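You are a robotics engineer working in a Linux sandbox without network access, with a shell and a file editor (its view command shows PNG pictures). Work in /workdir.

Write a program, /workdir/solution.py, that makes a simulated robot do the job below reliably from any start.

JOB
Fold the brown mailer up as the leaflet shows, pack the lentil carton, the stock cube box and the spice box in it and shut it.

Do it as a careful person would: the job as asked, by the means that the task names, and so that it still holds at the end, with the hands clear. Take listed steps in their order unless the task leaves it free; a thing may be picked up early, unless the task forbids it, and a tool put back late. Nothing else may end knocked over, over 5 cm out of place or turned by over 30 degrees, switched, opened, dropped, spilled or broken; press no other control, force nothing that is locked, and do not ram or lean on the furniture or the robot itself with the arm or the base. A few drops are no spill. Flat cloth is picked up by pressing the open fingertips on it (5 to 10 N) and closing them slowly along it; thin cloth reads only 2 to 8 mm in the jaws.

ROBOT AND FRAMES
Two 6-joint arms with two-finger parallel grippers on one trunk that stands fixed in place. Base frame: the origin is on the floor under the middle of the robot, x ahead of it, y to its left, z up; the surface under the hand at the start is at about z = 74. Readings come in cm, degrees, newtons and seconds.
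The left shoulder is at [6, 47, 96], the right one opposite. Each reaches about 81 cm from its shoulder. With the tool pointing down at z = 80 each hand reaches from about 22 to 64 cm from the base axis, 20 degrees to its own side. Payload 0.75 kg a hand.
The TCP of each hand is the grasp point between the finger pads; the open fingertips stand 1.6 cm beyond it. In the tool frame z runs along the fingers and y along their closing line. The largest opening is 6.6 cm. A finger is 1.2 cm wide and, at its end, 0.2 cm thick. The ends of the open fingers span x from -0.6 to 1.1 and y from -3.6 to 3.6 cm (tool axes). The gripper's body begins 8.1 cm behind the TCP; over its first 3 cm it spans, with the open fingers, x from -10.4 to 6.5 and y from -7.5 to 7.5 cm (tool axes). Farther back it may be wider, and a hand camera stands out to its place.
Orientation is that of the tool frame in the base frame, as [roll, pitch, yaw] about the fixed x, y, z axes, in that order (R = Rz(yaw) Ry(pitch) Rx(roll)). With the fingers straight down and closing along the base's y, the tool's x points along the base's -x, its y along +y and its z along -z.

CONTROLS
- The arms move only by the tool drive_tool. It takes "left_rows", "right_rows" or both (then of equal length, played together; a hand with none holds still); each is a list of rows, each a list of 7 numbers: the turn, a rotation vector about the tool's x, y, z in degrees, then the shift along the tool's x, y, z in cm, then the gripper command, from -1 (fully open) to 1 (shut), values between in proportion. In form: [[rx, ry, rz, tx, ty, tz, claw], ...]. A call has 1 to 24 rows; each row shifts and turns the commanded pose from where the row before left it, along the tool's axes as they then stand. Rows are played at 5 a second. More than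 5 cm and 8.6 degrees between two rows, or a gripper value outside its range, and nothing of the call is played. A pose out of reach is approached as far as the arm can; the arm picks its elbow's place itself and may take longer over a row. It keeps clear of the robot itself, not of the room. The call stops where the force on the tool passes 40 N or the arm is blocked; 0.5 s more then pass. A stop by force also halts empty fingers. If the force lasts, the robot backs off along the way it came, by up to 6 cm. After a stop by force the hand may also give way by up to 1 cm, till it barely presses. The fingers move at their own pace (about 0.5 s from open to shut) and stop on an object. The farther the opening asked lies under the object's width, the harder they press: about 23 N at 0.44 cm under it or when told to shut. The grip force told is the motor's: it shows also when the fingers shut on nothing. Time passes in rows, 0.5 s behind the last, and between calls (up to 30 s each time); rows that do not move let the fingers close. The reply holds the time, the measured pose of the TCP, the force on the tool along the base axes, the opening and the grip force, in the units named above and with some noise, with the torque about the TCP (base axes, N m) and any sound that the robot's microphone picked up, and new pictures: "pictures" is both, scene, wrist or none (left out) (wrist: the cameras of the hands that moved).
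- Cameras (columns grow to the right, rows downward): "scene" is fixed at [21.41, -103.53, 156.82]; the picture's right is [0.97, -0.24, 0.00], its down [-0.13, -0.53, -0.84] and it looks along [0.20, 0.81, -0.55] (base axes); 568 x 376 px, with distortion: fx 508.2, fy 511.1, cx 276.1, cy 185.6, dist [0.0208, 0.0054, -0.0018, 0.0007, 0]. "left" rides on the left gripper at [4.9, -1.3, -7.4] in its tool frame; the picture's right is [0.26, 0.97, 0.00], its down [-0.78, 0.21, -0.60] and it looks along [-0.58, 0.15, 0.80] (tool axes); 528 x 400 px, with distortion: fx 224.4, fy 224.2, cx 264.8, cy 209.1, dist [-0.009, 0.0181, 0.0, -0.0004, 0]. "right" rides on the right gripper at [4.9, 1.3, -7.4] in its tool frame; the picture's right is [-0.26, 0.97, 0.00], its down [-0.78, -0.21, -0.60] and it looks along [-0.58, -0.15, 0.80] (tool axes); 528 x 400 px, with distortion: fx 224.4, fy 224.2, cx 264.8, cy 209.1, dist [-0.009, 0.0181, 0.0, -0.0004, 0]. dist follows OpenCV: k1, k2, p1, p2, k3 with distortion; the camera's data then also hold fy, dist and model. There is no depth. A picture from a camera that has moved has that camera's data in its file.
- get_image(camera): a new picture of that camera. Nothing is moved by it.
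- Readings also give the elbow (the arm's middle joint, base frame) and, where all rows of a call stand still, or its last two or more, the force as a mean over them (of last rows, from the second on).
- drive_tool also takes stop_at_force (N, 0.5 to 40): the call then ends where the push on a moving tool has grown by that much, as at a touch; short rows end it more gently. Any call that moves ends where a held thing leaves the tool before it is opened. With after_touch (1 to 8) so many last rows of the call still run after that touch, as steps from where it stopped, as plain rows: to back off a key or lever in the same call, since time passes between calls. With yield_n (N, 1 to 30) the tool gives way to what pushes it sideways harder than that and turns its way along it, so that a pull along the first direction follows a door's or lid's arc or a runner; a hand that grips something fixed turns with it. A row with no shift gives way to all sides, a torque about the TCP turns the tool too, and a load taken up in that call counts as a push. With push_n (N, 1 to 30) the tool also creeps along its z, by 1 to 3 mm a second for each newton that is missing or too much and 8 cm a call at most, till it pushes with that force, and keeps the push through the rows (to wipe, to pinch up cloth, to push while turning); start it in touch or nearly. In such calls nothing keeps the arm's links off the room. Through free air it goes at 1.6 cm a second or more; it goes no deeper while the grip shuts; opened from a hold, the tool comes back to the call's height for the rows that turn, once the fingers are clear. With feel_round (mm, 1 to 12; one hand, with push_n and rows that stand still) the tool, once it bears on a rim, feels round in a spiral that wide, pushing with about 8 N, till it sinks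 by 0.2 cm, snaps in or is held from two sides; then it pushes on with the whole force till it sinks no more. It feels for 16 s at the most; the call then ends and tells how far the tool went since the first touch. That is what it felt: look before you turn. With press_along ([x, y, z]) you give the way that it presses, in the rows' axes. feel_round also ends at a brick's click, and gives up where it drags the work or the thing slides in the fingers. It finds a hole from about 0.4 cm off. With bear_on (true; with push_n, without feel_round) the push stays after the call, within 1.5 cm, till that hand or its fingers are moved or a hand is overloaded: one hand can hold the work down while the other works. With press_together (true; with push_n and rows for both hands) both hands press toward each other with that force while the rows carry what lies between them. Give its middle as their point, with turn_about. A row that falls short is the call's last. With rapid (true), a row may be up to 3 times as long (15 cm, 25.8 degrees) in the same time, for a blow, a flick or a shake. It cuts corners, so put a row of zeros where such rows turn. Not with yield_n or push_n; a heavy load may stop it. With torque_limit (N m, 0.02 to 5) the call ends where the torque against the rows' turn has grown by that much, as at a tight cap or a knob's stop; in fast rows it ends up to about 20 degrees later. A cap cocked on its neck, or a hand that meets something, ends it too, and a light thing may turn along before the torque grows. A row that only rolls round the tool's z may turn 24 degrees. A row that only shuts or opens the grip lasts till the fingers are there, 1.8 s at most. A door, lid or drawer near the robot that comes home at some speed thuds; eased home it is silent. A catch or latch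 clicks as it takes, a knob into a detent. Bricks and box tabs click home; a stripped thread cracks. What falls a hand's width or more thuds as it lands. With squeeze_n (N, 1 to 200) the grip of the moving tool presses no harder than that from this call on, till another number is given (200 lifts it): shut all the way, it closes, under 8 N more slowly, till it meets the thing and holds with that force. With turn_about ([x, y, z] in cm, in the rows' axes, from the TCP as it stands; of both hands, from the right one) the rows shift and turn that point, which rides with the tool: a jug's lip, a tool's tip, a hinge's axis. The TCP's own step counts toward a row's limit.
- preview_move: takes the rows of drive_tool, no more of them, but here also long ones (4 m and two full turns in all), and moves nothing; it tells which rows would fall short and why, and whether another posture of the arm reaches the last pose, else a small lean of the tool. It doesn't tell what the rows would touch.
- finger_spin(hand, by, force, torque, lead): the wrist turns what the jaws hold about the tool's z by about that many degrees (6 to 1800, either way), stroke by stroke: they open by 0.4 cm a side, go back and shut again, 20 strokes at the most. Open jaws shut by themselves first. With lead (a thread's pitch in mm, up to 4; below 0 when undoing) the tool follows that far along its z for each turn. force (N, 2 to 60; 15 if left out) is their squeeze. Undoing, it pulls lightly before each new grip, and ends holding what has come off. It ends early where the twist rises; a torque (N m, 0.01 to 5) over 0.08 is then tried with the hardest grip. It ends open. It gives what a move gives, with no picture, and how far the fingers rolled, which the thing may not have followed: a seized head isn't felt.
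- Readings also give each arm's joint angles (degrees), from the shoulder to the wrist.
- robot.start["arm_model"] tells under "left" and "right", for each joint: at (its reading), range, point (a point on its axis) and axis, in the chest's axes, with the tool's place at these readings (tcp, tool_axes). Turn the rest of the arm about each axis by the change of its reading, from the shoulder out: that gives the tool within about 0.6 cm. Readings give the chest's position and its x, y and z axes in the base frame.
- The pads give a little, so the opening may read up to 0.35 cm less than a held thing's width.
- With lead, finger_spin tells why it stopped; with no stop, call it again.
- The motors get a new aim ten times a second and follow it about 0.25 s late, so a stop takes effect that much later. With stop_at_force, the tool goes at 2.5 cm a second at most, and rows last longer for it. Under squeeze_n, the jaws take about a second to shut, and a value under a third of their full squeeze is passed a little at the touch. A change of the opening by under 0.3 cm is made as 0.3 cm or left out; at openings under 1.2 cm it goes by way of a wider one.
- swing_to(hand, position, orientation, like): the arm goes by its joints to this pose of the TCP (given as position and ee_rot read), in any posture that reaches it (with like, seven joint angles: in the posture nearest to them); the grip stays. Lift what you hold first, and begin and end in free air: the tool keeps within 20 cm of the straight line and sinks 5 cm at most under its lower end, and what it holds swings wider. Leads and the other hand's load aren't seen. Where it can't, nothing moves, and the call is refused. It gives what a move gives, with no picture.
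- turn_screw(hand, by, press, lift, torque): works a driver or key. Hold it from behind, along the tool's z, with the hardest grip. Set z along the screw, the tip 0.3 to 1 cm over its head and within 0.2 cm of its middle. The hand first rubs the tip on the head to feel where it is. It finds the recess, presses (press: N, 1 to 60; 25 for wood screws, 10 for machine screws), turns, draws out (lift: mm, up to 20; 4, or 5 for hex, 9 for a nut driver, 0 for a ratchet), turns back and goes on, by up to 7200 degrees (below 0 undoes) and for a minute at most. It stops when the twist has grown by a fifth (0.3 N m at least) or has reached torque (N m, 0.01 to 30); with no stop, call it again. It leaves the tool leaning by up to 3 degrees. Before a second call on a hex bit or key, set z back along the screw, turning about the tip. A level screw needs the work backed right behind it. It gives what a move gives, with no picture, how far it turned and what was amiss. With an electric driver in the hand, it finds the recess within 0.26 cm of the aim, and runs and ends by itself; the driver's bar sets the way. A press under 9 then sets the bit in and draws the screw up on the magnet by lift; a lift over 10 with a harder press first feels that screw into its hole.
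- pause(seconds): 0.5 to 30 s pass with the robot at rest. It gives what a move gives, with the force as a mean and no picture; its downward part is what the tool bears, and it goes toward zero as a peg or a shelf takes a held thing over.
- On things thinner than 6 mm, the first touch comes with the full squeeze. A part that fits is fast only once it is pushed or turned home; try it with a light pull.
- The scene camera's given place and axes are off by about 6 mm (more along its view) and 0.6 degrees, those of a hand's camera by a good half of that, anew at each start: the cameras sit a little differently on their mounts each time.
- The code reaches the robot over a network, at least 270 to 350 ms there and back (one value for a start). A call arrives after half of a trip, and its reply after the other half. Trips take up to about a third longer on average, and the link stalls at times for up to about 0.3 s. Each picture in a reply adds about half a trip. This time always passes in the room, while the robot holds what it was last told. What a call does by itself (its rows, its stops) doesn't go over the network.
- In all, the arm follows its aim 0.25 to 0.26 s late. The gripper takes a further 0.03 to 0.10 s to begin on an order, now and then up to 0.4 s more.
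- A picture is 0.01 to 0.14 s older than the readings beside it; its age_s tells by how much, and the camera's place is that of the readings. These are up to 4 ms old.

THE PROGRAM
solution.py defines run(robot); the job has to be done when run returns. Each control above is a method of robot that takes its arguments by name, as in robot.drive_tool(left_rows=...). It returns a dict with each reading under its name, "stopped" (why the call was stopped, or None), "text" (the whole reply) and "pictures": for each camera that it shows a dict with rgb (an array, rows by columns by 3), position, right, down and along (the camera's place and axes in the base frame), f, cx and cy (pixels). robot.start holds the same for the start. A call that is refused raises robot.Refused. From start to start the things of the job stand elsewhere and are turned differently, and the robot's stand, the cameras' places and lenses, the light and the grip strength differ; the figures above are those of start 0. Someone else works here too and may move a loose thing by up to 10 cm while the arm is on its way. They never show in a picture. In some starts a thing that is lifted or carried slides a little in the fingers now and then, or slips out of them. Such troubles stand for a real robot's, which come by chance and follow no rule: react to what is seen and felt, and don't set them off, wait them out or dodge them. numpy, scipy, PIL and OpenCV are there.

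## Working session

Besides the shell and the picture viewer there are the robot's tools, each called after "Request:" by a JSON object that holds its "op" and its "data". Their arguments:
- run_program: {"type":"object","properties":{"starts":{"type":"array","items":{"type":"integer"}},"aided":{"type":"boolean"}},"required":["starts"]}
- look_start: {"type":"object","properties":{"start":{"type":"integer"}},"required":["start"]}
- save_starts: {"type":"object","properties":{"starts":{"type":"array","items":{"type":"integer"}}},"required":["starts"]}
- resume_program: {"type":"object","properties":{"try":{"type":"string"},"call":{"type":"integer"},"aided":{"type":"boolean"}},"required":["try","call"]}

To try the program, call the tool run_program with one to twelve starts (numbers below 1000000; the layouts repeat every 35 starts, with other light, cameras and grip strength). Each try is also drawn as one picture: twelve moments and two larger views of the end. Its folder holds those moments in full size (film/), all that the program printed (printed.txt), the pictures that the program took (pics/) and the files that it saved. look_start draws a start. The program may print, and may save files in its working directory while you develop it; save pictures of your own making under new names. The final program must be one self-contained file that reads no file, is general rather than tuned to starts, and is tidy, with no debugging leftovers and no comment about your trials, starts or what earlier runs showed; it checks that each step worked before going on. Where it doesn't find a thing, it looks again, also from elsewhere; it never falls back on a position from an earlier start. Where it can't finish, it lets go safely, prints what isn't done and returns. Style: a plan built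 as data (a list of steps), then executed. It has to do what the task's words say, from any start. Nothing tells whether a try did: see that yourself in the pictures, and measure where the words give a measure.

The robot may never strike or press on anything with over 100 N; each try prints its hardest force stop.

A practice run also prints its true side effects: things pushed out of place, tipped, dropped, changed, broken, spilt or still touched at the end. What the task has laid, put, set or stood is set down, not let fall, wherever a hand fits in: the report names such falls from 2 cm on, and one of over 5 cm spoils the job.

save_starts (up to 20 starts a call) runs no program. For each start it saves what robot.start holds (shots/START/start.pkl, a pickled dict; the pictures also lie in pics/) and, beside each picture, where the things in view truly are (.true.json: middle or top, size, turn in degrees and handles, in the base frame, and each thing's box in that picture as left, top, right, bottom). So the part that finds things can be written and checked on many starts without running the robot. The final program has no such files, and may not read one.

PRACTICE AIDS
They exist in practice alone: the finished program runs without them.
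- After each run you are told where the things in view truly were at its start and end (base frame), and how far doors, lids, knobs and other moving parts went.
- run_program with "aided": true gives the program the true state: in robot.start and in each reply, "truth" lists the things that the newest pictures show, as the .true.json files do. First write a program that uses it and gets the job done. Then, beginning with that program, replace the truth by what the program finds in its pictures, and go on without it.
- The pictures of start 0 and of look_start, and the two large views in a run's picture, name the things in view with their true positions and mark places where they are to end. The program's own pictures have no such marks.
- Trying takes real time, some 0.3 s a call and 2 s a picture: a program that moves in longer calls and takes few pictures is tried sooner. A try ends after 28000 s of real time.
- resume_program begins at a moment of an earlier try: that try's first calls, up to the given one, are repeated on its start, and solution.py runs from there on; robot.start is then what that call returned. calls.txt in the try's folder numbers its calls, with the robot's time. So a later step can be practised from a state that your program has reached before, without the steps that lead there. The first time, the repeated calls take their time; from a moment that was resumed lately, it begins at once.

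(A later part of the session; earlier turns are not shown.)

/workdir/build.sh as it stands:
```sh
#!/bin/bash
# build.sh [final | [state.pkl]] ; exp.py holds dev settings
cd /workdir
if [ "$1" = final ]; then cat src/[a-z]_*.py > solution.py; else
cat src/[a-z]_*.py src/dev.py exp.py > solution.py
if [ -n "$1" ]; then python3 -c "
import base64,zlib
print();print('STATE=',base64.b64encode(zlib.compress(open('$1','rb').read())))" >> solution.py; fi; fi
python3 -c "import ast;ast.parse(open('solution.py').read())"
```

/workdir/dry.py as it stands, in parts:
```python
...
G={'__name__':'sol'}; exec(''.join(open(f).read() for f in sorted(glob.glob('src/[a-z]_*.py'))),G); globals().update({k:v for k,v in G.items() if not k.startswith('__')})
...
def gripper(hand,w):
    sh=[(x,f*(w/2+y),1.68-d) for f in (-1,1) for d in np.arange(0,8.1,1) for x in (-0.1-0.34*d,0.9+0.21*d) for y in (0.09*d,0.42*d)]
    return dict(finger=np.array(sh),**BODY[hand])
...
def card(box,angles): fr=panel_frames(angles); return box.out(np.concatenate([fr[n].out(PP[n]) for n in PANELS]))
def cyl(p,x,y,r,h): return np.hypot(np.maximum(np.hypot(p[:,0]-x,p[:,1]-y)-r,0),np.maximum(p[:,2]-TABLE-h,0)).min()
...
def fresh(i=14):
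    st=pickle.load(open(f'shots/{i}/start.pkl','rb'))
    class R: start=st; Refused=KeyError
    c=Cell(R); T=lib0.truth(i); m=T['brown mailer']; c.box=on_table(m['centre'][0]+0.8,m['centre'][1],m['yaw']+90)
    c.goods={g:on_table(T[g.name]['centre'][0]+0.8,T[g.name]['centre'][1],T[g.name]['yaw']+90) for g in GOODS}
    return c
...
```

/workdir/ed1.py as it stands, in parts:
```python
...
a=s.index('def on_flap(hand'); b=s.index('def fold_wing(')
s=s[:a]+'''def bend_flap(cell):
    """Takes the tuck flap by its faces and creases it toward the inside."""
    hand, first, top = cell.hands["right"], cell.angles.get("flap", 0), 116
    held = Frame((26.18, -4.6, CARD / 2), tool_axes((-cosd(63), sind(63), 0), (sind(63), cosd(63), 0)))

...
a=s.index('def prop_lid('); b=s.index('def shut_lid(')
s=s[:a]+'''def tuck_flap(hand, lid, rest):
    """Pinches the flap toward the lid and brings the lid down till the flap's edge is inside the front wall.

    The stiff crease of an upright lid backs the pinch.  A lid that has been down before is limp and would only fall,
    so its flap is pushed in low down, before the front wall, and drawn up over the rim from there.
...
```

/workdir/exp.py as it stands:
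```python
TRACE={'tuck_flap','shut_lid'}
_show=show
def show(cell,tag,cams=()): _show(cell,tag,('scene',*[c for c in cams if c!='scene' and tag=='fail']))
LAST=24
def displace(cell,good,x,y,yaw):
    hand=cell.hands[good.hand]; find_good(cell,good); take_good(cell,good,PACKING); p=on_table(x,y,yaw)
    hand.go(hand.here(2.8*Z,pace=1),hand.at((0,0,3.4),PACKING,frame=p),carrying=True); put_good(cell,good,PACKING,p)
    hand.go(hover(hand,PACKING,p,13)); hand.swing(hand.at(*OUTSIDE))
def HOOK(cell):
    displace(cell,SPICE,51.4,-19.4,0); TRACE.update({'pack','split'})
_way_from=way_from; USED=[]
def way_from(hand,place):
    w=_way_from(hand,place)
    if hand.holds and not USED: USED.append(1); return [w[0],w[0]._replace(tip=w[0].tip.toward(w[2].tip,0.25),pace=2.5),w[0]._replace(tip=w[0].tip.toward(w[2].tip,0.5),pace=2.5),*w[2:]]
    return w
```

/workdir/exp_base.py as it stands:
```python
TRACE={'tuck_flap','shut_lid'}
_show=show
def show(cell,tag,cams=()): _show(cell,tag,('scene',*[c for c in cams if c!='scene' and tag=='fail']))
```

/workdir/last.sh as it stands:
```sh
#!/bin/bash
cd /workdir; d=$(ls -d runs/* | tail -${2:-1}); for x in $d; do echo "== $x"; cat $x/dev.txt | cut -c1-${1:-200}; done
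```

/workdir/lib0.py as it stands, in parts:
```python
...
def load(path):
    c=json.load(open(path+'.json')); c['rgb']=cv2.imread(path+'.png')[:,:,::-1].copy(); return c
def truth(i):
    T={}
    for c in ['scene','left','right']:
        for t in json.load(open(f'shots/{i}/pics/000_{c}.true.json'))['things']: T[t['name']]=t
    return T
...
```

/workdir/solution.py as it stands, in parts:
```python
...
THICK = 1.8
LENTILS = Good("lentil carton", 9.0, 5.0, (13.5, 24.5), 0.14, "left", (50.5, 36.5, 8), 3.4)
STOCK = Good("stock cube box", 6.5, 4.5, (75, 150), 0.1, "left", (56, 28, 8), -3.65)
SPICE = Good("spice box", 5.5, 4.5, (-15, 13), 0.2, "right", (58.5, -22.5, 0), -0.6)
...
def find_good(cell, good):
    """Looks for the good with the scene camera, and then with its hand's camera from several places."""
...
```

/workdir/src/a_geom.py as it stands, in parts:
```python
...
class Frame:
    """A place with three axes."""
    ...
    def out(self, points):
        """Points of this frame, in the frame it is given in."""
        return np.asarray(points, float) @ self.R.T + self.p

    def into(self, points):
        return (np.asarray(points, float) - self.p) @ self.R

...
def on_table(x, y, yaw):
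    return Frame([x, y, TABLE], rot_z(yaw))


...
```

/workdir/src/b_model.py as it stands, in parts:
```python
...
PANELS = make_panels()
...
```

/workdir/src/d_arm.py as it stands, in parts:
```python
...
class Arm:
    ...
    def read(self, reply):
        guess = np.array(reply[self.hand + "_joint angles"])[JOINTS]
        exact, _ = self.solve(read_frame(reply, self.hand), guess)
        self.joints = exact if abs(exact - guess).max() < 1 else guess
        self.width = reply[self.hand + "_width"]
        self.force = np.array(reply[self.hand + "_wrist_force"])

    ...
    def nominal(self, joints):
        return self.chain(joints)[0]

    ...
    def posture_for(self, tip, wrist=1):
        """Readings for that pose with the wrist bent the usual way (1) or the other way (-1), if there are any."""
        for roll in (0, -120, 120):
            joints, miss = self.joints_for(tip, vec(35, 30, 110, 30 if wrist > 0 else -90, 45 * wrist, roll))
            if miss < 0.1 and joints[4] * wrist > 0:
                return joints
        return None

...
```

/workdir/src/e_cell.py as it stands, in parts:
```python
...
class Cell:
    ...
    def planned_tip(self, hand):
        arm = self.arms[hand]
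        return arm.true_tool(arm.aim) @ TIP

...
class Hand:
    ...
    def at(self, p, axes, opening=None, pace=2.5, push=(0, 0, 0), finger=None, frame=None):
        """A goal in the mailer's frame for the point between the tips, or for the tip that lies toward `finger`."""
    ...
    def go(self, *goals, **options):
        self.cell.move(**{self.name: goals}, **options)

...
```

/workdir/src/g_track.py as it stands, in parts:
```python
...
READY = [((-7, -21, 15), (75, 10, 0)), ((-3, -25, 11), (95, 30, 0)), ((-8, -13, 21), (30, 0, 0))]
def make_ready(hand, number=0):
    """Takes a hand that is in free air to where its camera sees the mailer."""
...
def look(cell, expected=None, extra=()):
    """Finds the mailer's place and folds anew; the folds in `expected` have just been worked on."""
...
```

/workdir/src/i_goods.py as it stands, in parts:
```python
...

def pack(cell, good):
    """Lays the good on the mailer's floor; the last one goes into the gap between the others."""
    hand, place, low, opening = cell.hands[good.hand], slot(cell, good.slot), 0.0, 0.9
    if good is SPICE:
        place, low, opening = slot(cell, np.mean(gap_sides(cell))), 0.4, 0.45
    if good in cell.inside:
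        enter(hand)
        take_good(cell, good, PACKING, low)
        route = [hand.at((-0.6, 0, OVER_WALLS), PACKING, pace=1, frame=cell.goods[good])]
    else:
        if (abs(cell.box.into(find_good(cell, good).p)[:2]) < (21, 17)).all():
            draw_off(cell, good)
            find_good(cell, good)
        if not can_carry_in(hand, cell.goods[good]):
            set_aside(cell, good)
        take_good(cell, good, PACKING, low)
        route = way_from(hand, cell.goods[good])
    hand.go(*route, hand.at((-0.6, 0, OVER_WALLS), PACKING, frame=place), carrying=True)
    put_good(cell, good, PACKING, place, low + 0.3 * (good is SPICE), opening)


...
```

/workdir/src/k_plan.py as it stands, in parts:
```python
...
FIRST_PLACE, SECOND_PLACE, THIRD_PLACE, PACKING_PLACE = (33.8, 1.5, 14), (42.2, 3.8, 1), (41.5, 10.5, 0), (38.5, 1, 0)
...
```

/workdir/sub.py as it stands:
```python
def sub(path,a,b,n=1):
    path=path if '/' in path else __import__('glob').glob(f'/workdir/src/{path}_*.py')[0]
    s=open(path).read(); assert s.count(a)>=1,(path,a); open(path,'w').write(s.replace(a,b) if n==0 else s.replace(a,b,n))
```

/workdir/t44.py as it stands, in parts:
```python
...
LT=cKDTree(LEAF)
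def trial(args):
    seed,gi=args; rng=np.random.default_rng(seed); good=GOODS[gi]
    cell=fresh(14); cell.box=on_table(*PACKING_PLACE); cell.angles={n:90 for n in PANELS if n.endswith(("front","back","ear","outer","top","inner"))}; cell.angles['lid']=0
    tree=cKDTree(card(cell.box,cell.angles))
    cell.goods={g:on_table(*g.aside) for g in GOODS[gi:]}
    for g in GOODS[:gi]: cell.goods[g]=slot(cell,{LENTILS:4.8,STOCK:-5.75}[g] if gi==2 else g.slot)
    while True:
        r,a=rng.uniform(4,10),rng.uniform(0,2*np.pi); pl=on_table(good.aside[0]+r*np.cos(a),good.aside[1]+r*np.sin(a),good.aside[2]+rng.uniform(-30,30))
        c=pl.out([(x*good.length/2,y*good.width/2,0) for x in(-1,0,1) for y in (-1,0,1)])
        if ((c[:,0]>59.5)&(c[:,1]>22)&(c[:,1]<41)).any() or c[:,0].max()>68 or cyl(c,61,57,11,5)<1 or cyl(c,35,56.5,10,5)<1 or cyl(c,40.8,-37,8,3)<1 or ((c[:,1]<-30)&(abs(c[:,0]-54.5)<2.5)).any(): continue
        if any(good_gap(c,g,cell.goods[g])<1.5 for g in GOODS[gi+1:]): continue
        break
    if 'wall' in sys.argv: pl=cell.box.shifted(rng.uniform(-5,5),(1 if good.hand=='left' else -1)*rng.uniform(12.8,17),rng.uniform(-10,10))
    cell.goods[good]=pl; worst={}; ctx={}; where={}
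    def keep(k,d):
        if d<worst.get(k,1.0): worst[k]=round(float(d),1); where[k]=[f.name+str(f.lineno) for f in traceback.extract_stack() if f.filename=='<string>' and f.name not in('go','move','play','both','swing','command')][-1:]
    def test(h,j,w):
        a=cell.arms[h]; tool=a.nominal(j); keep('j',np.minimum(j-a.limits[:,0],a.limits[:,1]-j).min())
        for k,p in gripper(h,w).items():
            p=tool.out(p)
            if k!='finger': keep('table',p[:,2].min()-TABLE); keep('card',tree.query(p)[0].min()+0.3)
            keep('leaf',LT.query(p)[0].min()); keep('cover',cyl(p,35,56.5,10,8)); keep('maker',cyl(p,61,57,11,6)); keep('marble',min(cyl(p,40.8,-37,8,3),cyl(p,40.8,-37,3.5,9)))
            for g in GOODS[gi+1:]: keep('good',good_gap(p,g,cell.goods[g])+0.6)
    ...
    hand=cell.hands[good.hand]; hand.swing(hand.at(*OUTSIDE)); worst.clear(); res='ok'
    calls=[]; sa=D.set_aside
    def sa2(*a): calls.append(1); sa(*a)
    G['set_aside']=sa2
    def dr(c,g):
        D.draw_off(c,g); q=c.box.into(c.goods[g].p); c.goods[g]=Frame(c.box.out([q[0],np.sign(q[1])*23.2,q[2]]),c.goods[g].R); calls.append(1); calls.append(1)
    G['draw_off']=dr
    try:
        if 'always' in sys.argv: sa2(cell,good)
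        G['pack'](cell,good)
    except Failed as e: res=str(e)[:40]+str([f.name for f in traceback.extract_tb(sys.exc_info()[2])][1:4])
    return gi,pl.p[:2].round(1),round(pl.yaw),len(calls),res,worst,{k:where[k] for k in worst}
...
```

View /tmp/m.png

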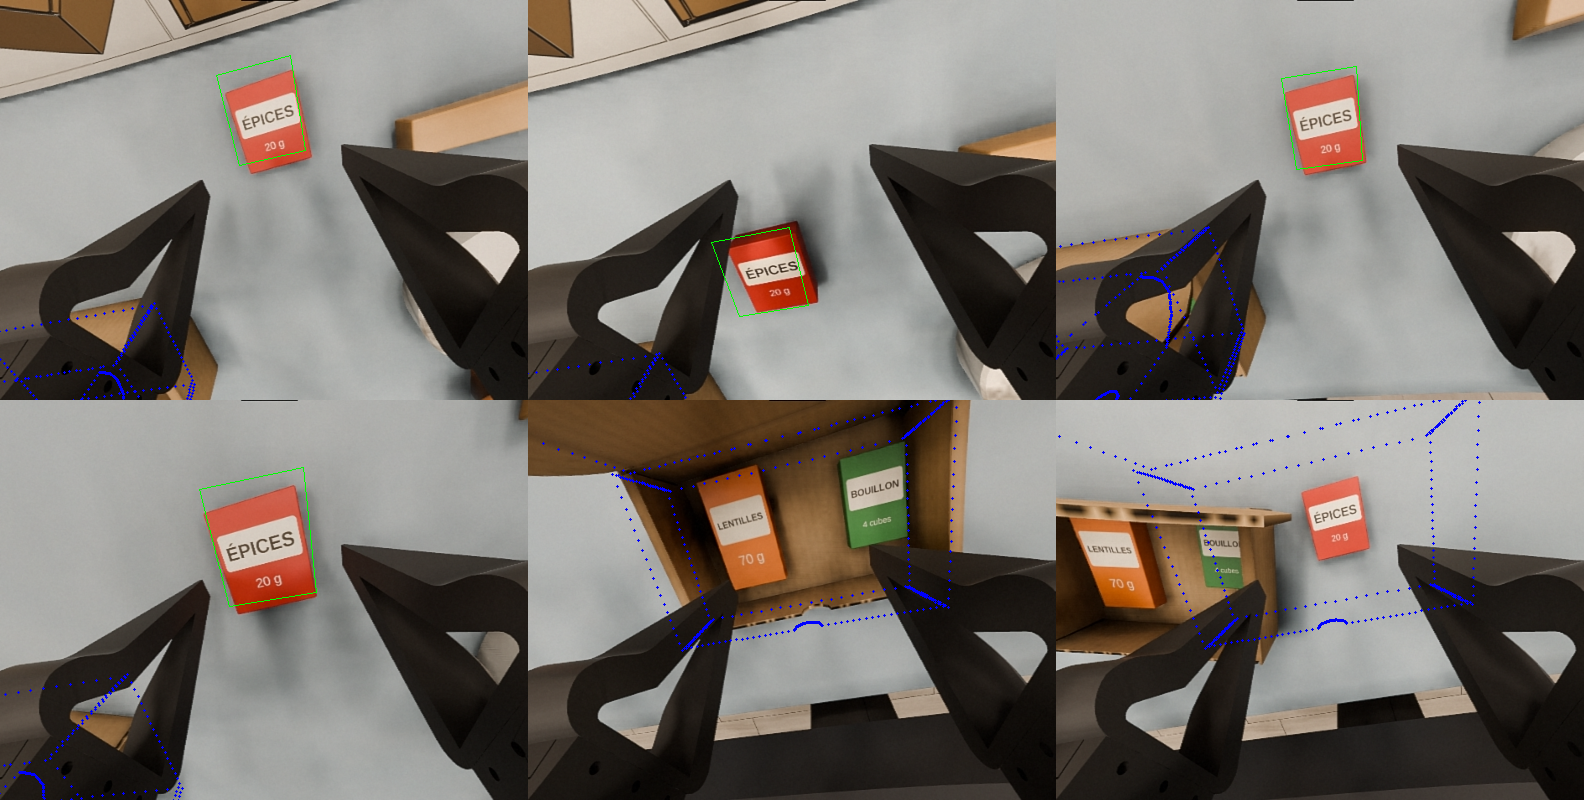

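```bash
cd /workdir; python3 - <<'E'
from sub import sub
sub('i','''        if (abs(cell.box.into(find_good(cell, good).p)[:2]) < (21, 17)).all():
''','''        if is_cramped(cell, find_good(cell, good)):
''')
sub('i','''def draw_off(cell, good):
''','''def is_cramped(cell, place):
    """Whether the hand would meet the mailer's side or the lid's wing in taking a good from there."""
    x, y, _ = cell.box.into(place.p)
    return abs(y) + 0.6 * max(0, x - 14.5) < 21.7


def draw_off(cell, good):
''')
E
python3 t44.py v | tail -12
cat exp_base.py > exp.py; cat >> exp.py <<'E'
LAST=23
def drag_good(cell,good,x1,y1):
    hand=cell.hands[good.hand]; x,y,_=hand.mirror@cell.box.into(find_good(cell,good).p)
    def on(x,y,h,pace=2.5,push=0): return hand.at((x,y,THICK+h),(80,22,0),0,pace,-push*Z)
    make_ready(hand); hand.go(on(x,y-2,8),on(x,y,1.5),settle=0.2); hand.go(on(x,y,0,0.3),on(x,y,0,push=4),on(x1,y1,0,0.8,4))
    hand.go(on(x1,y1,0),on(x1,y1,1.5,0.5),on(x1,y1-5,12)); make_ready(hand); show(cell,'dragged')
def HOOK(cell):
    look(cell); drag_good(cell,SPICE,12.3,-18.5); TRACE.update({'draw_off','pack'})
E
./build.sh runs/089_start1028/state_23.pkl
```

```text
   [51.1 30.3] -16 1 ok {'leaf': 0.2} {'leaf': ['take_good1197']}
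   [51.4 32.8] -16 1 ok {'leaf': 0.2} {'leaf': ['take_good1197']}
   [52.8 35.5] -15 1 ok {'leaf': 0.1} {'leaf': ['set_aside1242']}
   [53.  21.9] -20 2 ok {'leaf': 0.3} {'leaf': ['draw_off1341']}
   [53.1 20.1] 35 2 ok {'leaf': 0.3} {'leaf': ['draw_off1341']}
   [55.  35.8] -20 1 ok {'leaf': 0.2} {'leaf': ['take_good1197']}
   [56.2 19.6] 6 2 ok {'leaf': 0.1} {'leaf': ['draw_off1341']}
   [57.1 18.3] -14 2 ok {'leaf': 0.1} {'leaf': ['draw_off1341']}
   [58.3 18.3] -15 2 ok {'leaf': 0.1} {'leaf': ['draw_off1341']}
spice box fail 1 aside 45 touch 1 of 60
   [ 61.1 -13.1] 20 0 the right hand cannot reach [ 61.1 -13.9['pack', 'dr', 'draw_off'] {} {}
   [ 63.3 -14.8] 3 1 ok {'card': 0.4} {'card': ['take_good1197']}
```

Request:
{"op": "resume_program", "data": {"try": "089_start1028", "call": 503, "aided": true}}

```text
start 1028: the program ran to its end; ended at 1133 s after 67 calls; force stops 0; side effects: none; picture: runs/093_start1028/film.png
truly, at the start (base frame, cm): brown mailer middle [29.5, -2.7, 74.1], turned -66.0 degrees; lentil carton middle [40.3, 29.2, 74.9], turned -92.0 degrees; brown mailer inside top [29.9, -2.5, 74.3], turned -66.0 degrees; stock cube box middle [62.0, 10.6, 74.9], turned -76.0 degrees; spice box middle [48.1, -25.2, 74.9], turned -70.0 degrees; brown mailer right outer wall middle [34.8, -14.3, 74.1], turned to -0.0 degrees (shut 90.0, open 0.0); brown mailer right wall top middle [36.1, -17.3, 74.1], turned to 0.0 degrees (shut 90.0, open 0.0); brown mailer right front ear middle [26.6, -17.3, 74.1], turned to -0.0 degrees (shut 90.0, open 0.0); brown mailer right inner wall middle [37.4, -20.2, 74.1], turned to 0.0 degrees (shut 90.0, open 0.0); brown mailer right back ear middle [42.4, -10.2, 74.1], turned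 to 0.0 degrees (shut 90.0, open 0.0); brown mailer front wall middle [21.5, -6.3, 74.1], turned to 0.0 degrees (shut 90.0, open 0.0); brown mailer back wall middle [37.6, 0.9, 74.1], turned to -0.0 degrees (shut 90.0, open 0.0); brown mailer right lid wing middle [50.0, -5.4, 74.1], turned to 0.0 degrees (shut 90.0, open 0.0); brown mailer left outer wall middle [24.3, 8.9, 74.1], turned to -0.0 degrees (shut 90.0, open 0.0); brown mailer left wall top middle [23.0, 11.9, 74.1], turned to 0.0 degrees (shut 90.0, open 0.0); brown mailer left back ear middle [32.5, 11.9, 74.1], turned to 0.0 degrees (shut 90.0, open 0.0)
truly, at the end (base frame, cm): brown mailer middle [37.6, 1.7, 74.1], turned -93.0 degrees; lentil carton middle [38.9, 6.5, 75.2], turned -96.0 degrees; brown mailer inside top [38.0, 1.7, 74.3], turned -93.0 degrees; stock cube box middle [39.1, -4.6, 75.2], turned -91.0 degrees; spice box middle [37.7, 0.9, 75.2], turned -93.0 degrees; brown mailer left lid wing middle [43.9, 12.3, 85.8], turned to 1.2 degrees (shut 90.0, open 0.0); brown mailer left wall top middle [38.0, 11.2, 80.0], turned to 85.5 degrees (shut 90.0, open 0.0); brown mailer right lid wing middle [42.8, -9.4, 85.8], turned to 1.0 degrees (shut 90.0, open 0.0); brown mailer left front ear middle [34.7, 11.4, 76.9], turned to 89.5 degrees (shut 90.0, open 0.0); brown mailer right wall top middle [37.1, -7.8, 80.0], turned to 80.8 degrees (shut 90.0, open 0.0); brown mailer left outer wall middle [38.1, 11.6, 77.1], turned to 89.5 degrees (shut 90.0, open 0.0); brown mailer left inner wall middle [38.0, 10.9, 77.2], turned to 93.8 degrees (shut 90.0, open 0.0); brown mailer right outer wall middle [37.1, -8.1, 77.1], turned to 89.6 degrees (shut 90.0, open 0.0); brown mailer right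 inner wall middle [37.1, -7.4, 77.2], turned to 98.4 degrees (shut 90.0, open 0.0); eight-sided hub middle [26.0, -38.5, 77.9], turned -90.0 degrees; brown mailer tuck flap middle [43.3, 1.4, 94.0], turned to -0.0 degrees (shut 90.0, open 0.0)
truly, parts that move: brown mailer right outer wall turns from 90 (shut) to 0 (open) degrees: -0 at the start, -0 to 89.6 on the way, 89.6 at the end; brown mailer right wall top turns from 90 (shut) to 0 (open) degrees: 0 at the start, 0 to 80.8 on the way, 80.8 at the end; brown mailer right front ear turns from 90 (shut) to 0 (open) degrees: -0 at the start, -0 to 89.5 on the way, 89.5 at the end; brown mailer right inner wall turns from 90 (shut) to 0 (open) degrees: 0 at the start, 0 to 98.4 on the way, 98.4 at the end; brown mailer right back ear turns from 90 (shut) to 0 (open) degrees: 0 at the start, 0 to 89.5 on the way, 89.5 at the end; brown mailer front wall turns from 90 (shut) to 0 (open) degrees: 0 at the start, 0 to 89.6 on the way, 89.6 at the end; brown mailer back wall turns from 90 (shut) to 0 (open) degrees: -0 at the start, -0 to 90.5 on the way, 90.5 at the end; brown mailer right lid wing turns from 90 (shut) to 0 (open) degrees: 0 at the start, 0 to 1 on the way, 1 at the end
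done
```

```bash
cd /workdir; ./last.sh 170
```

```text
== runs/093_start1028
  look [37.6  1.5] -3.1 q[0.83] err [-0.1 -0. ] 0.1 Rt=90/81 Ri=90/98
  spice s [ 58.7 -22.1] 8 s0.54 err [0.3 0.1] 8
  spice r [ 58.4 -22.5] 0 s0.60 err [ 0.  -0.3] 1
   [dragged] [0.1 0. ] -0.1 t0 Lt=86 Rt=81 Ri=98 |
23 pack the spice box #519
  try
  spice s [46.9 -5.4] 5 s-0.01 err [-2.3 12.5] 5
  spice r [ 49.1 -18.1] -1 s0.39 err [-0.1 -0.2] -0
  spice r [ 49.4 -17.9] -0 s0.08 err [ 0.2 -0.1] 0
  spice r [ 49.1 -18. ] -0 s0.57 err [-0.1 -0.1] 0
   [draw1341] [0.1 0. ] -0.1 t0 Lt=86 Rt=81 Ri=98 | r [ 12.5 -19.7   3.3] e[-0. -0. -0.] w0.0 F[-5. -2.  3.]
   [draw1342] [0.1 0. ] -0.1 t0 Lt=86 Rt=81 Ri=98 | r [ 12.3 -23.7   1.8] e[-0.3  0.3 -0. ] w0.0 F[ 6.  5. -1.]
   [draw1343] [0.1 0. ] -0.1 t0 Lt=86 Rt=81 Ri=98 |
   [draw1344] [0.1 0. ] -0.1 t0 Lt=86 Rt=81 Ri=98 |
  spice s [46.8 -5.5] 13 s-0.01 err [-2.  16.6] 13
  spice r [ 48.7 -22.4] -1 s0.61 err [ 0.  -0.3] -1
   [pack1362] [0.1 0. ] -0.1 t0 Lt=86 Rt=81 Ri=98 | r [ 10.5 -23.3   7.6] e[0.  0.  0.2] w6.57 F[-5. -3.  1.]
  spice r [ 48.6 -22.3] -1 s0.62 err [-0.  -0.2] -0
   [pack1362] [0.1 0. ] -0.1 t0 Lt=86 Rt=81 Ri=98 | r [ 11.6 -23.1   3.2] e[-0.   0.1  0.1] w6.57 F[-4. -2.  1.]
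  spice r [ 48.6 -22.4] -1 s0.61 err [-0.1 -0.3] -0
   [pack1362] [0.1 0. ] -0.1 t0 Lt=86 Rt=81 Ri=98 | r [ 11.7 -23.3   2.5] e[ 0.  -0.1 -0.1] w5.78 F[-0.  0.  2.]
   [pack1362] [0.1 0. ] -0.1 t0 Lt=86 Rt=81 Ri=98 | r [ 12.2 -23.1   1.1] e[0.  0.1 0. ] w5.78 F[-5. -3.  3.]
   [pack1362] [0.1 0. ] -0.1 t0 Lt=86 Rt=81 Ri=98 | r [ 12.5 -23.    1.1] e[0.3 0.2 0.1] w4.41 F[-4. -2.  4.]
   [pack1364] [0.1 0. ] -0.1 t0 Lt=86 Rt=81 Ri=98 | r [-0.4 -0.8  9.2] e[-0.2  0.1 -0.1] w4.41 F[-5. -9.  0.]
   [pack1365] [0.1 0. ] -0.1 t0 Lt=86 Rt=81 Ri=98 | r [ 0.3 -0.9  4. ] e[-0.1  0.   0.1] w4.41 F[ 0. -1.  2.]
   [pack1365] [0.1 0. ] -0.1 t0 Lt=86 Rt=81 Ri=98 | r [ 0.6 -1.   1.6] e[ 0.2 -0.1  0.1] w4.41 F[0. 0. 5.]
   [pack1365] [ 0.2 -0.1] -0.1 t0 Lt=86 Rt=81 Ri=98 | r [ 0.5 -1.   1.5] e[ 0.1 -0.1 -0.1] w4.98 F[-0.  1.  2.]
   [pack1365] [ 0.2 -0.1] -0.1 t0 Lt=86 Rt=81 Ri=98 | r [ 0.7 -1.  10.5] e[ 0.3 -0.1 -0.1] w4.98 F[ 2.  2. -4.]
  lenti r [39.3  6.2] -6 s0.61 in [1.2 5. ] -3 err [0.2 0. ] 0
  stock r [39.4 -5.1] -1 s0.73 in [ 2.  -6.3] 2 err [ 0.2 -0.2] 0
  spice r [38.1  0.5] -5 s0.68 in [ 0.3 -0.8] -2 err [ 0.2 -0.1] -2
  inside q[0.94] err [ 0.  -0.1] 0.3 le 2.2..7.7 st -8.7..-3.9 sp -3.1..1.6
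end #570
done
```

```bash
cd /workdir; cat > t45.py <<'E'
"""draw_off postures, kinematically"""
import sys,itertools,numpy as np
from multiprocessing import Pool
from dry import *
from t44 import LT
def score(par):
    h0,hx,lean0,roll,up=par
    cell=fresh(14); cell.box=on_table(*PACKING_PLACE); cell.angles={n:90 for n in PANELS if n.endswith(("front","back","ear","outer","top","inner"))}; cell.angles['lid']=0
    tree=cKDTree(card(cell.box,cell.angles)); res=[]
    for name,spots in (('right',[(11,-21),(12.5,-17),(14,-15.5),(17,-14),(19,-17),(20,-13.5),(22,-14),(-3,-13),(1,-13),(4,-16)]),('left',[(11,-21),(14,-18.5),(17,-17.5),(19.5,-17.5),(-3,-13),(1,-13),(4,-16)])):
        hand=cell.hands[name]; a=hand.arm
        for x,y in spots:
            w=9; k0=''
            for yy,h in ((y-2,up),(y-.8,0),((y-24)/2,0),(-24,0),(-24,up)):
                tip=hand.at((x,yy,THICK+h),(h0-hx*max(0,x-10),lean0+yy+24,roll)).tip; j=a.posture_for(tip)
                if j is None: w,k0=-1,'reach'; break
                tool=a.nominal(j)
                for k,p in gripper(name,0).items():
                    p=tool.out(p)
                    for kk,d in (('card',tree.query(p)[0].min() if k!='finger' else 9),('leaf',LT.query(p)[0].min()),('marble',min(cyl(p,40.8,-37,8,3),cyl(p,40.8,-37,3.5,9)))):
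                        if d<w: w,k0=d,kk[0]+k[0]
            res.append((w,k0))
    return sum(min(w,1.6) for w,_ in res),par,' '.join(f'{w:.1f}{k[:2]}' for w,k in res)
if __name__=='__main__':
    with Pool(8) as p: out=p.map(score,list(itertools.product((75,90,105),(0,2,4),(8,14,20),(-20,0,20),(4,))))
    for o in sorted(out,reverse=True)[:10]: print(round(o[0],1),o[1],o[2])
    print([o for o in out if o[1]==(90,0,14,0,4)])
E
python3 t45.py
```

```text
24.0 (75, 2, 20, -20, 4) 2.8cs 3.5cs 3.3cr 2.1cr 5.1cr 3.9cr 5.8cr 3.3mc 1.7mc 1.3mc 2.7cs 2.0lr 0.2lr 0.1lr 3.6cr 1.6cr 2.8cs
23.9 (75, 0, 20, -20, 4) 2.7cs 3.0cs 4.4cr 3.8cr 7.1cr 5.7cr 7.6lr 3.3mc 1.7mc 1.3mc 2.6cs 1.4lr 0.3lr 0.1lr 3.6cr 1.6cr 2.8cs
23.8 (75, 4, 20, -20, 4) 2.9mc 3.6mc 2.2cr 0.9cr 3.9cr 2.4cr 3.3cr 3.3mc 1.7mc 1.3mc 2.8cs 2.8lr 0.6lr 0.3lr 3.6cr 1.6cr 2.8cs
22.7 (75, 2, 14, -20, 4) 2.5cs 3.8cs 2.4cr 2.1cr 5.1cr 4.4cr 6.3cr 3.0cr 0.6cr 2.3mc 2.5cs 1.9lr 0.5lr 0.3lr 2.9cr 0.5cr 2.4cs
22.3 (90, 4, 20, 0, 4) 3.2mc 3.9mc 2.2cr 3.0cr 5.7cr 3.9cr 4.6cr 2.6cr 1.4mc 0.7cs 3.9lr 1.6lr 0.2lr 0.2lr 2.5cr 2.0cr 0.7cs
22.3 (75, 0, 14, -20, 4) 2.3cs 3.3cs 3.5cr 3.2cr 6.5cr 5.6cr 7.6lr 3.0cr 0.6cr 2.3mc 2.2cs 1.3lr 0.4lr 0.2lr 2.9cr 0.5cr 2.4cs
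22.0 (90, 2, 20, 0, 4) 3.3mc 4.2mc 3.2cr 3.6cr 6.4cr 6.1cr 7.8cr 2.6cr 1.4mc 0.7cs 3.7lr 1.2lr 0.1lr 0.2lr 2.5cr 2.0cr 0.7cs
21.9 (75, 2, 20, 0, 4) 3.2mc 3.0cr 1.4cr 2.9cr 5.9cr 4.6cr 5.9cr 3.0mr 2.1mc 0.4cs 4.5lr 1.9lr 0.2lr 0.3lr 4.4cr 2.4cs 0.4cs
21.9 (75, 4, 20, 0, 4) 3.3mc 2.3cr 1.0cr 1.6cr 4.2cr 2.1cr 4.4cr 3.0mr 2.1mc 0.4cs 4.6lr 2.2lr 0.5lr 0.4lr 4.4cr 2.4cs 0.4cs
21.8 (75, 4, 14, -20, 4) 2.7cs 3.5cr 1.2cr 1.4cr 4.4cr 2.8cr 4.2cr 3.0cr 0.6cr 2.3mc 2.7cs 2.5lr 0.3lr 0.2lr 2.9cr 0.5cr 2.4cs
[(np.float64(18.083010776685633), (90, 0, 14, 0, 4), '4.0cs 4.4cr 3.2cr 4.1cr 7.1cr 6.8cr -1.0re 1.8cr 1.1cr 0.7cs 3.5lr 0.6lr 0.3lr 0.3lr 1.7cr 0.9cr 0.7cs')]
```

```bash
cd /workdir; python3 - <<'E'
from sub import sub
import re
s=open('src/i_goods.py').read()
a=s.index('def is_cramped'); b=s.index('def pack(cell')
s=s[:a]+'''def lacking_room(cell, good):
    """How much farther out the good has to lie for the hand to keep clear of the mailer's side and the lid's wing."""
    x, y, _ = cell.box.into(cell.goods[good].p)
    return 21.7 - abs(y) - 0.6 * max(0, x - 14.5)


def draw_off(cell, good):
    """Draws the good out to there under the shut fingertips, which lean the more the closer they are to the lid."""
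    hand = cell.hands[good.hand]
    x, y, _ = hand.mirror @ cell.box.into(cell.goods[good].p) - (0.5, 0.8, 0)
    end = y - lacking_room(cell, good) - 1.5

    def on_top(y, height, pace=2.5, push=0):
        return hand.at((x, y, THICK + height), (75, 44 + y, -20), 0, pace, -push * Z)
    make_ready(hand)
    hand.go(on_top(y - 2, 5), on_top(y, 1.5), settle=0.2)
    hand.go(on_top(y, 0, 0.3), on_top(y, 0, push=4), on_top(end, 0, 0.8, 4))
    hand.go(on_top(end, 0), on_top(end, 1.5, 0.5), on_top(end, 5), hand.at(*READY[0]))
    find_good(cell, good)


'''+s[b:]
open('src/i_goods.py','w').write(s)
sub('i','''        if is_cramped(cell, find_good(cell, good)):
            draw_off(cell, good)
            find_good(cell, good)
''','''        find_good(cell, good)
        if lacking_room(cell, good) > 0:
            draw_off(cell, good)
''')
s=open('t44.py').read()
s=s.replace("D.draw_off(c,g); q=c.box.into(c.goods[g].p); c.goods[g]=Frame(c.box.out([q[0],np.sign(q[1])*23.2,q[2]]),c.goods[g].R)","D.draw_off(c,g); q=c.box.into(c.goods[g].p); c.goods[g]=Frame(c.box.out([q[0],q[1]+np.sign(q[1])*(1.2+lacking_room(c,g)),q[2]]),c.goods[g].R)")
open('t44.py','w').write(s)
E
python3 t44.py v | tail -14;  python3 t44.py v wall | cut -c1-170 | awk 'NR<30'
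```

```text
   [47.1 44. ] 5 0 ok {'cover': 0.0} {'cover': ['take_good1206']}
   [47.1 45.5] -7 1 ok {'cover': 0.0} {'cover': ['take_good1206']}
stock cube box fail 0 aside 23 touch 8 of 60
   [49.3 31.1] -16 1 ok {'leaf': 0.2} {'leaf': ['take_good1197']}
   [51.1 30.3] -16 1 ok {'leaf': 0.2} {'leaf': ['take_good1197']}
   [51.4 32.8] -16 1 ok {'leaf': 0.2} {'leaf': ['take_good1197']}
   [52.8 35.5] -15 1 ok {'leaf': 0.1} {'leaf': ['set_aside1242']}
   [55.  35.8] -20 1 ok {'leaf': 0.2} {'leaf': ['take_good1197']}
   [56.2 19.6] 6 2 ok {'leaf': 0.3} {'leaf': ['draw_off1344']}
   [57.1 18.3] -14 2 ok {'leaf': 0.3} {'leaf': ['draw_off1344']}
   [58.3 18.3] -15 2 ok {'leaf': 0.3} {'leaf': ['draw_off1344']}
spice box fail 0 aside 48 touch 2 of 60
   [ 57.5 -14.7] -28 2 ok {'card': 0.4} {'card': ['take_good1199']}
   [ 63.3 -14.8] 3 1 ok {'card': 0.4} {'card': ['take_good1197']}
lentil carton fail 0 aside 120 touch 0 of 60
stock cube box fail 0 aside 120 touch 0 of 60
spice box fail 0 aside 120 touch 0 of 60
```

```bash
cd /workdir; cat src/[a-z]_*.py | sed -n '1197p;1199p;1344p'; for r in 065_start31 076_start113 075_start108 073_start13 073_start21 066_start12 070_start17 070_start18 075_start103 077_start133 078_start137 077_start128; do echo -n "$r: "; awk '/^  [a-z]+ s \[/{last=$0; if(f){print prev " -> " $0; f=0}} /no longer/{f=1; prev=last}' runs/$r/dev.txt | sed 's/err \[[^]]*\] [-0-9]*//g' | tr '\n' ' '; echo; done
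```

```text
        hand.swing(hover(hand, axes, place, 12))
        hand.go(hover(hand, axes, place, back, opening=WIDEST), settle=0.2)
    hand.go(on_top(end, 0), on_top(end, 1.5, 0.5), on_top(end, 5), hand.at(*READY[0]))
065_start31:   lenti s [40.   4.6] 69 s0.26  ->   stock s [56.2 28. ] 8 s0.49    spice s [ 57.2 -23.2] -43 s0.07  ->   spice s [67.3 28. ] 15 s-0.01  
076_start113:   spice s [ 58.4 -22.5] 0 s0.65  ->   spice s [ 52.  -21.2] -1 s0.66  
075_start108:   stock s [56.1 27.8] 9 s0.66  ->   stock s [48.1 27.5] 8 s0.66  
073_start13:   lenti s [50.5 36.5] 11 s0.66  ->   lenti s [43.  35.9] 8 s0.64  
073_start21:   lenti s [51.  38.6] 1 s0.26  ->   lenti s [50.7 37.4] -5 s0.63  
066_start12:   lenti s [36.5 10. ] 85 s0.00  ->   lenti s [36.  -0.4] -77 s0.14  
070_start17:   lenti s [48.5 27. ] 12 s0.65  ->   lenti s [54.4 25.6] 10 s0.65  
070_start18:   lenti s [41.3 26. ] 1 s0.64  ->   lenti s [34.4 29.8] -1 s0.65  
075_start103:   stock s [60.6 12.8] 9 s0.79  ->   stock s [51.4 13.1] 11 s0.75  
077_start133:   stock s [55.2 22. ] -19 s0.70  ->   stock s [54.8 29.7] -9 s0.73  
078_start137:   lenti s [46.2 32.4] 34 s0.63  ->   lenti s [48.4 23.6] 47 s0.65  
077_start128:   spice s [ 57.2 -24.5] 22 s0.62  ->   spice s [ 50.7 -23.4] 34 s0.67  
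```

```bash
cd /workdir; sed -i 's/rng.uniform(4,10),rng.uniform(0,2\*np.pi)/rng.uniform(6,10),rng.uniform(0,2*np.pi)/; s/good.aside\[2\]+rng.uniform(-30,30)/good.aside[2]+rng.uniform(-14,14)/' t44.py; python3 t44.py v | tail -14; python3 - <<'E'
from sub import sub
sub('i','on_top(end, 5), hand.at(*READY[0]))','on_top(end + 1, 5), hand.at(*READY[0]))')
E
python3 t44.py v | tail -8
```

```text
   [46.3 43.2] 11 0 ok {'cover': 0.0} {'cover': ['take_good1206']}
   [46.6 41.9] 0 0 ok {'cover': 0.3} {'cover': ['take_good1206']}
   [46.8 45.6] 6 0 ok {'cover': 0.0} {'cover': ['take_good1199']}
   [47.  43.2] 1 0 ok {'cover': 0.0} {'cover': ['take_good1206']}
   [47.1 44.6] -3 1 ok {'cover': 0.0} {'cover': ['take_good1206']}
   [47.1 45.6] 1 1 ok {'cover': 0.0} {'cover': ['take_good1205']}
   [47.6 43.7] 14 0 ok {'cover': 0.0} {'cover': ['take_good1206']}
   [48.1 45.3] 2 1 ok {'cover': 0.0} {'cover': ['take_good1206']}
stock cube box fail 0 aside 20 touch 4 of 60
   [54.5 20.6] 2 2 ok {'leaf': 0.2} {'leaf': ['draw_off1344']}
   [56.2 19. ] 7 2 ok {'leaf': 0.3} {'leaf': ['draw_off1344']}
   [57.1 18.2] -2 2 ok {'leaf': 0.3} {'leaf': ['draw_off1344']}
   [58.3 18.3] -3 2 ok {'leaf': 0.3} {'leaf': ['draw_off1344']}
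spice box fail 0 aside 55 touch 0 of 60
   [47.6 43.7] 14 0 ok {'cover': 0.0} {'cover': ['take_good1206']}
   [48.1 45.3] 2 1 ok {'cover': 0.0} {'cover': ['take_good1206']}
stock cube box fail 0 aside 20 touch 4 of 60
   [54.5 20.6] 2 2 ok {'leaf': 0.4} {'leaf': ['draw_off1342']}
   [56.2 19. ] 7 2 ok {'leaf': 0.4} {'leaf': ['draw_off1342']}
   [57.1 18.2] -2 2 ok {'leaf': 0.3} {'leaf': ['draw_off1344']}
   [58.3 18.3] -3 2 ok {'leaf': 0.4} {'leaf': ['draw_off1342']}
spice box fail 0 aside 55 touch 0 of 60
```

```bash
cd /workdir; python3 - <<'E'
import lib0,collections,numpy as np
D=collections.defaultdict(list)
for i in range(35):
    try: T=lib0.truth(i)
    except Exception as e: continue
    for k,t in T.items():
        if 'mailer' in k and 'leaflet' not in k: continue
        c=t.get('centre') or t.get('top')
        if c and c[1]>20 and c[0]<75: D[k].append((*c,*t.get('size',[0,0,0])[:3],t.get('yaw',0)))
np.set_printoptions(precision=1,suppress=True,linewidth=200)
for k,v in D.items():
    v=np.array(v); print(k,len(v),v.min(0),v.max(0))
E
```

```text
lentil carton 35 [  38.6   23.9   74.9    5.     9.     1.8 -119. ] [ 52.8  33.   74.9   5.    9.    1.8 -53. ]
stock cube box 12 [  45.7   20.6   74.9    4.5    6.5    1.8 -111. ] [ 55.1  24.4  74.9   4.5   6.5   1.8 -60. ]
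yoghurt maker cover 2 [ 34.2  56.   79.6  23.   23.   11.2 180. ] [ 34.2  56.   79.6  23.   23.   11.2 180. ]
```

```bash
cd /workdir; python3 - <<'E'
import json,numpy as np,cv2
out=[]
for f in ('runs/091_start1038/pics/000_scene','runs/091_start1038/pics/565_scene'):
    d=json.load(open(f+'.json')); im=cv2.imread(f+'.png'); k=5
    R=np.array([d['right'],d['down'],d['along']]).T; p=np.array(d['position'])
    def pr(P):
        q=(np.array(P)-p)@R; return (q[:,:2]/q[:,2:]*d['f']+(d['cx'],d['cy']))
    c=pr([[34.2,56,79]])[0].astype(int); x0,y0=c-(60,50); crop=cv2.resize(im[y0:y0+100,x0:x0+120],None,fx=k,fy=k,interpolation=cv2.INTER_CUBIC); raw=crop.copy()
    a=np.linspace(0,2*np.pi,60)
    for z,col in ((74,(0,255,0)),(82,(0,0,255))):
        for u in pr(np.c_[34.2+11.5*np.cos(a),56+11.5*np.sin(a),0*a+z]): cv2.circle(crop,tuple(((u-(x0,y0)+.5)*k).astype(int)),1,col,-1)
    out=[raw,crop]
cv2.imwrite('/tmp/m.png',np.hstack(out))
E
```

```text
(no output)
```

View /tmp/m.png

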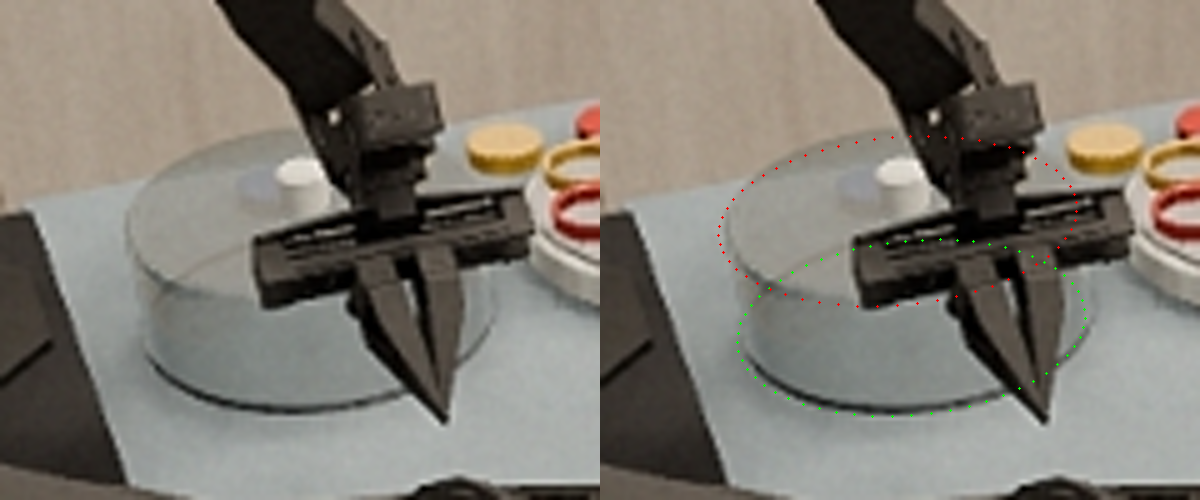

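```bash
cd /workdir; python3 - <<'E'
from sub import sub
s=open('src/i_goods.py').read()
a=s.index('def lacking_room'); b=s.index('def pack(cell')
s=s[:a]+'''def draw_clear(cell, good):
    """Draws the good under the shut fingertips to where the hand has room to take it.

    Close in, the hand would meet the mailer's side or the lid's wing; far out, the things that stand round the work.
    """
    hand = cell.hands[good.hand]
    x, y, _ = hand.mirror @ cell.box.into(cell.goods[good].p) - (0.5, 0.8, 0)
    inmost, outmost = -22.5 + 0.6 * max(0, x - 14), -40.5 - max(0, x - 9)
    if outmost < y < inmost:
        return
    end = np.clip(y, outmost + 4, inmost - 1.5)

    def on_top(y, height, pace=2.5, push=0):
        return hand.at((x, y, THICK + height), (75, 44 + y, -20), 0, pace, -push * Z)
    make_ready(hand)
    hand.go(on_top(y - 2, 5), on_top(y, 1.5), settle=0.2)
    hand.go(on_top(y, 0, 0.3), on_top(y, 0, push=4), on_top(end, 0, 0.8, 4))
    hand.go(on_top(end, 0), on_top(end, 1.5, 0.5), on_top(end + 1, 5), hand.at(*READY[0]))
    find_good(cell, good)


'''+s[b:]
open('src/i_goods.py','w').write(s)
sub('i','''        if lacking_room(cell, good) > 0:
            draw_off(cell, good)
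''','''        draw_clear(cell, good)
''')
s=open('t44.py').read()
a=s.index('    def dr(c,g)'); b=s.index("    try:\n        if 'always'")
s=s[:a]+'''    def dr(c,g):
        ys=[]; go=hand.go
        def go2(*goals,**k): go(*goals,**k); ys.append(c.planned_tip(hand.name).p)
        hand.go=go2; D.draw_clear(c,g); del hand.go
        if ys: c.goods[g]=Frame(c.goods[g].p+(0,0.9*(ys[1]-ys[0])[1],0),c.goods[g].R); calls.extend([1,1])
    G['draw_clear']=dr
'''+s[b:]
s=s.replace("cyl(p,35,56.5,10,8)","cyl(p,34.8,56,11.5,8.3)").replace("cyl(c,35,56.5,10,5)","cyl(c,34.8,56,11.5,5)")
open('t44.py','w').write(s)
E
python3 t44.py v;  python3 t44.py v wall | cut -c1-170 | awk 'NR<30'
```

```text
lentil carton fail 0 aside 24 touch 13 of 60
   [41.8 40.9] 14 2 ok {'cover': 0.3} {'cover': ['draw_clear1343']}
   [41.9 40.4] 12 0 ok {'cover': 0.0} {'cover': ['take_good1199']}
   [42.1 39.9] 18 0 ok {'cover': 0.0} {'cover': ['take_good1206']}
   [42.7 41.5] 9 2 ok {'cover': 0.0} {'cover': ['draw_clear1343']}
   [43. 40.] -3 0 ok {'cover': 0.0} {'cover': ['take_good1199']}
   [43.6 38.2] -3 0 ok {'cover': 0.2} {'cover': ['take_good1206']}
   [44.2 39.5] -3 0 ok {'cover': 0.0} {'cover': ['take_good1206']}
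   [44.4 40.6] 10 0 ok {'cover': 0.0} {'cover': ['take_good1199']}
   [45.1 42.1] -3 2 ok {'cover': 0.3} {'cover': ['draw_clear1343']}
   [45.1 40.5] 19 0 ok {'cover': 0.0} {'cover': ['take_good1206']}
   [46.3 43.2] 11 2 ok {'cover': 0.0} {'cover': ['draw_clear1343']}
   [47.  43.2] 1 2 ok {'cover': 0.4} {'cover': ['draw_clear1343']}
   [47.6 43.7] 14 2 ok {'cover': 0.4} {'cover': ['draw_clear1343']}
stock cube box fail 0 aside 20 touch 4 of 60
   [54.5 20.6] 2 2 ok {'leaf': 0.4} {'leaf': ['draw_clear1342']}
   [56.2 19. ] 7 2 ok {'leaf': 0.4} {'leaf': ['draw_clear1342']}
   [57.1 18.2] -2 2 ok {'leaf': 0.3} {'leaf': ['draw_clear1344']}
   [58.3 18.3] -3 2 ok {'leaf': 0.4} {'leaf': ['draw_clear1342']}
spice box fail 0 aside 55 touch 0 of 60
lentil carton fail 0 aside 120 touch 0 of 60
stock cube box fail 0 aside 120 touch 0 of 60
spice box fail 0 aside 120 touch 0 of 60
```

```bash
cd /workdir; cat src/[a-z]_*.py | sed -n '1340,1345p'; python3 - <<'E'
from dry import *
cell=fresh(14); cell.box=on_table(*PACKING_PLACE); hand=cell.hands['left']; a=hand.arm
for x,y in ((3.7,-41.3),(3.7,-38),(3.7,-36.5)):
    tip=hand.at((x,y,THICK),(75,44+y,-20)).tip; j=a.posture_for(tip); tool=a.nominal(j)
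    print(tip.p,j,{k:(round(cyl(tool.out(p),34.8,56,11.5,8.3),1),tool.out(p)[:,2].min().round(1)) for k,p in gripper('left',0).items()})
E
```

```text
        return hand.at((x, y, THICK + height), (75, 44 + y, -20), 0, pace, -push * Z)
    make_ready(hand)
    hand.go(on_top(y - 2, 5), on_top(y, 1.5), settle=0.2)
    hand.go(on_top(y, 0, 0.3), on_top(y, 0, push=4), on_top(end, 0, 0.8, 4))
    hand.go(on_top(end, 0), on_top(end, 1.5, 0.5), on_top(end + 1, 5), hand.at(*READY[0]))
    find_good(cell, good)
[42.2 42.3 75.8] [  6.6  23.9 117.9   4.1  37.3 -91.7] {'finger': (np.float64(0.7), np.float64(75.8)), 'rail': (np.float64(3.0), np.float64(85.3)), 'cam': (np.float64(1.8), np.float64(84.1)), 'stalk': (np.float64(6.9), np.float64(85.7)), 'wrist': (np.float64(7.5), np.float64(89.8))}
[42.2 39.  75.8] [  9.9  24.  118.    9.2  35.9 -92.5] {'finger': (np.float64(3.0), np.float64(75.8)), 'rail': (np.float64(2.9), np.float64(85.0)), 'cam': (np.float64(1.4), np.float64(83.7)), 'stalk': (np.float64(9.3), np.float64(85.8)), 'wrist': (np.float64(7.4), np.float64(89.5))}
[42.2 37.5 75.8] [ 11.4  24.1 117.9  11.6  35.2 -92.9] {'finger': (np.float64(4.2), np.float64(75.7)), 'rail': (np.float64(3.5), np.float64(84.8)), 'cam': (np.float64(1.2), np.float64(83.5)), 'stalk': (np.float64(10.4), np.float64(85.9)), 'wrist': (np.float64(7.6), np.float64(89.4))}
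```

```bash
cd /workdir; python3 - <<'E'
from sub import sub
sub('i','-40.5 - max(0, x - 9)','-38 - 0.7 * max(0, x - 5)')
sub('i','outmost + 4,','outmost + 2.5,')
E
python3 t44.py v | head -14; cat exp_base.py > exp.py; cat >> exp.py <<'E'
LAST=23
def drag_good(cell,good,x1,y1):
    hand=cell.hands[good.hand]; x,y,_=hand.mirror@cell.box.into(find_good(cell,good).p)
    def on(x,y,h,pace=2.5,push=0): return hand.at((x,y,THICK+h),(75,np.clip(44+y,2,24),-20),0,pace,-push*Z)
    make_ready(hand); hand.go(on(x,y,5),on(x,y,1.5),settle=0.2); hand.go(on(x,y,0,0.3),on(x,y,0,push=4),on(x1,y1,0,0.8,4))
    hand.go(on(x1,y1,0),on(x1,y1,1.5,0.5),on(x1,y1,5),hand.at(*READY[0])); show(cell,'dragged')
def HOOK(cell):
    look(cell); drag_good(cell,LENTILS,7,-42); drag_good(cell,STOCK,14,-18.5); drag_good(cell,SPICE,17,-14.5); TRACE.update({'draw_clear'})
E
./build.sh runs/078_start140/state_20.pkl
```

```text
lentil carton fail 0 aside 47 touch 6 of 60
   [41.8 40.9] 14 2 ok {'cover': 0.3} {'cover': ['draw_clear1343']}
   [42.7 41.5] 9 2 ok {'cover': 0.0} {'cover': ['draw_clear1343']}
   [45.1 42.1] -3 2 ok {'cover': 0.3} {'cover': ['draw_clear1343']}
   [46.3 43.2] 11 2 ok {'cover': 0.0} {'cover': ['draw_clear1343']}
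   [47.  43.2] 1 2 ok {'cover': 0.4} {'cover': ['draw_clear1343']}
   [47.6 43.7] 14 2 ok {'cover': 0.4} {'cover': ['draw_clear1343']}
stock cube box fail 0 aside 20 touch 4 of 60
   [54.5 20.6] 2 2 ok {'leaf': 0.4} {'leaf': ['draw_clear1342']}
   [56.2 19. ] 7 2 ok {'leaf': 0.4} {'leaf': ['draw_clear1342']}
   [57.1 18.2] -2 2 ok {'leaf': 0.3} {'leaf': ['draw_clear1344']}
   [58.3 18.3] -3 2 ok {'leaf': 0.4} {'leaf': ['draw_clear1342']}
spice box fail 0 aside 55 touch 0 of 60
```

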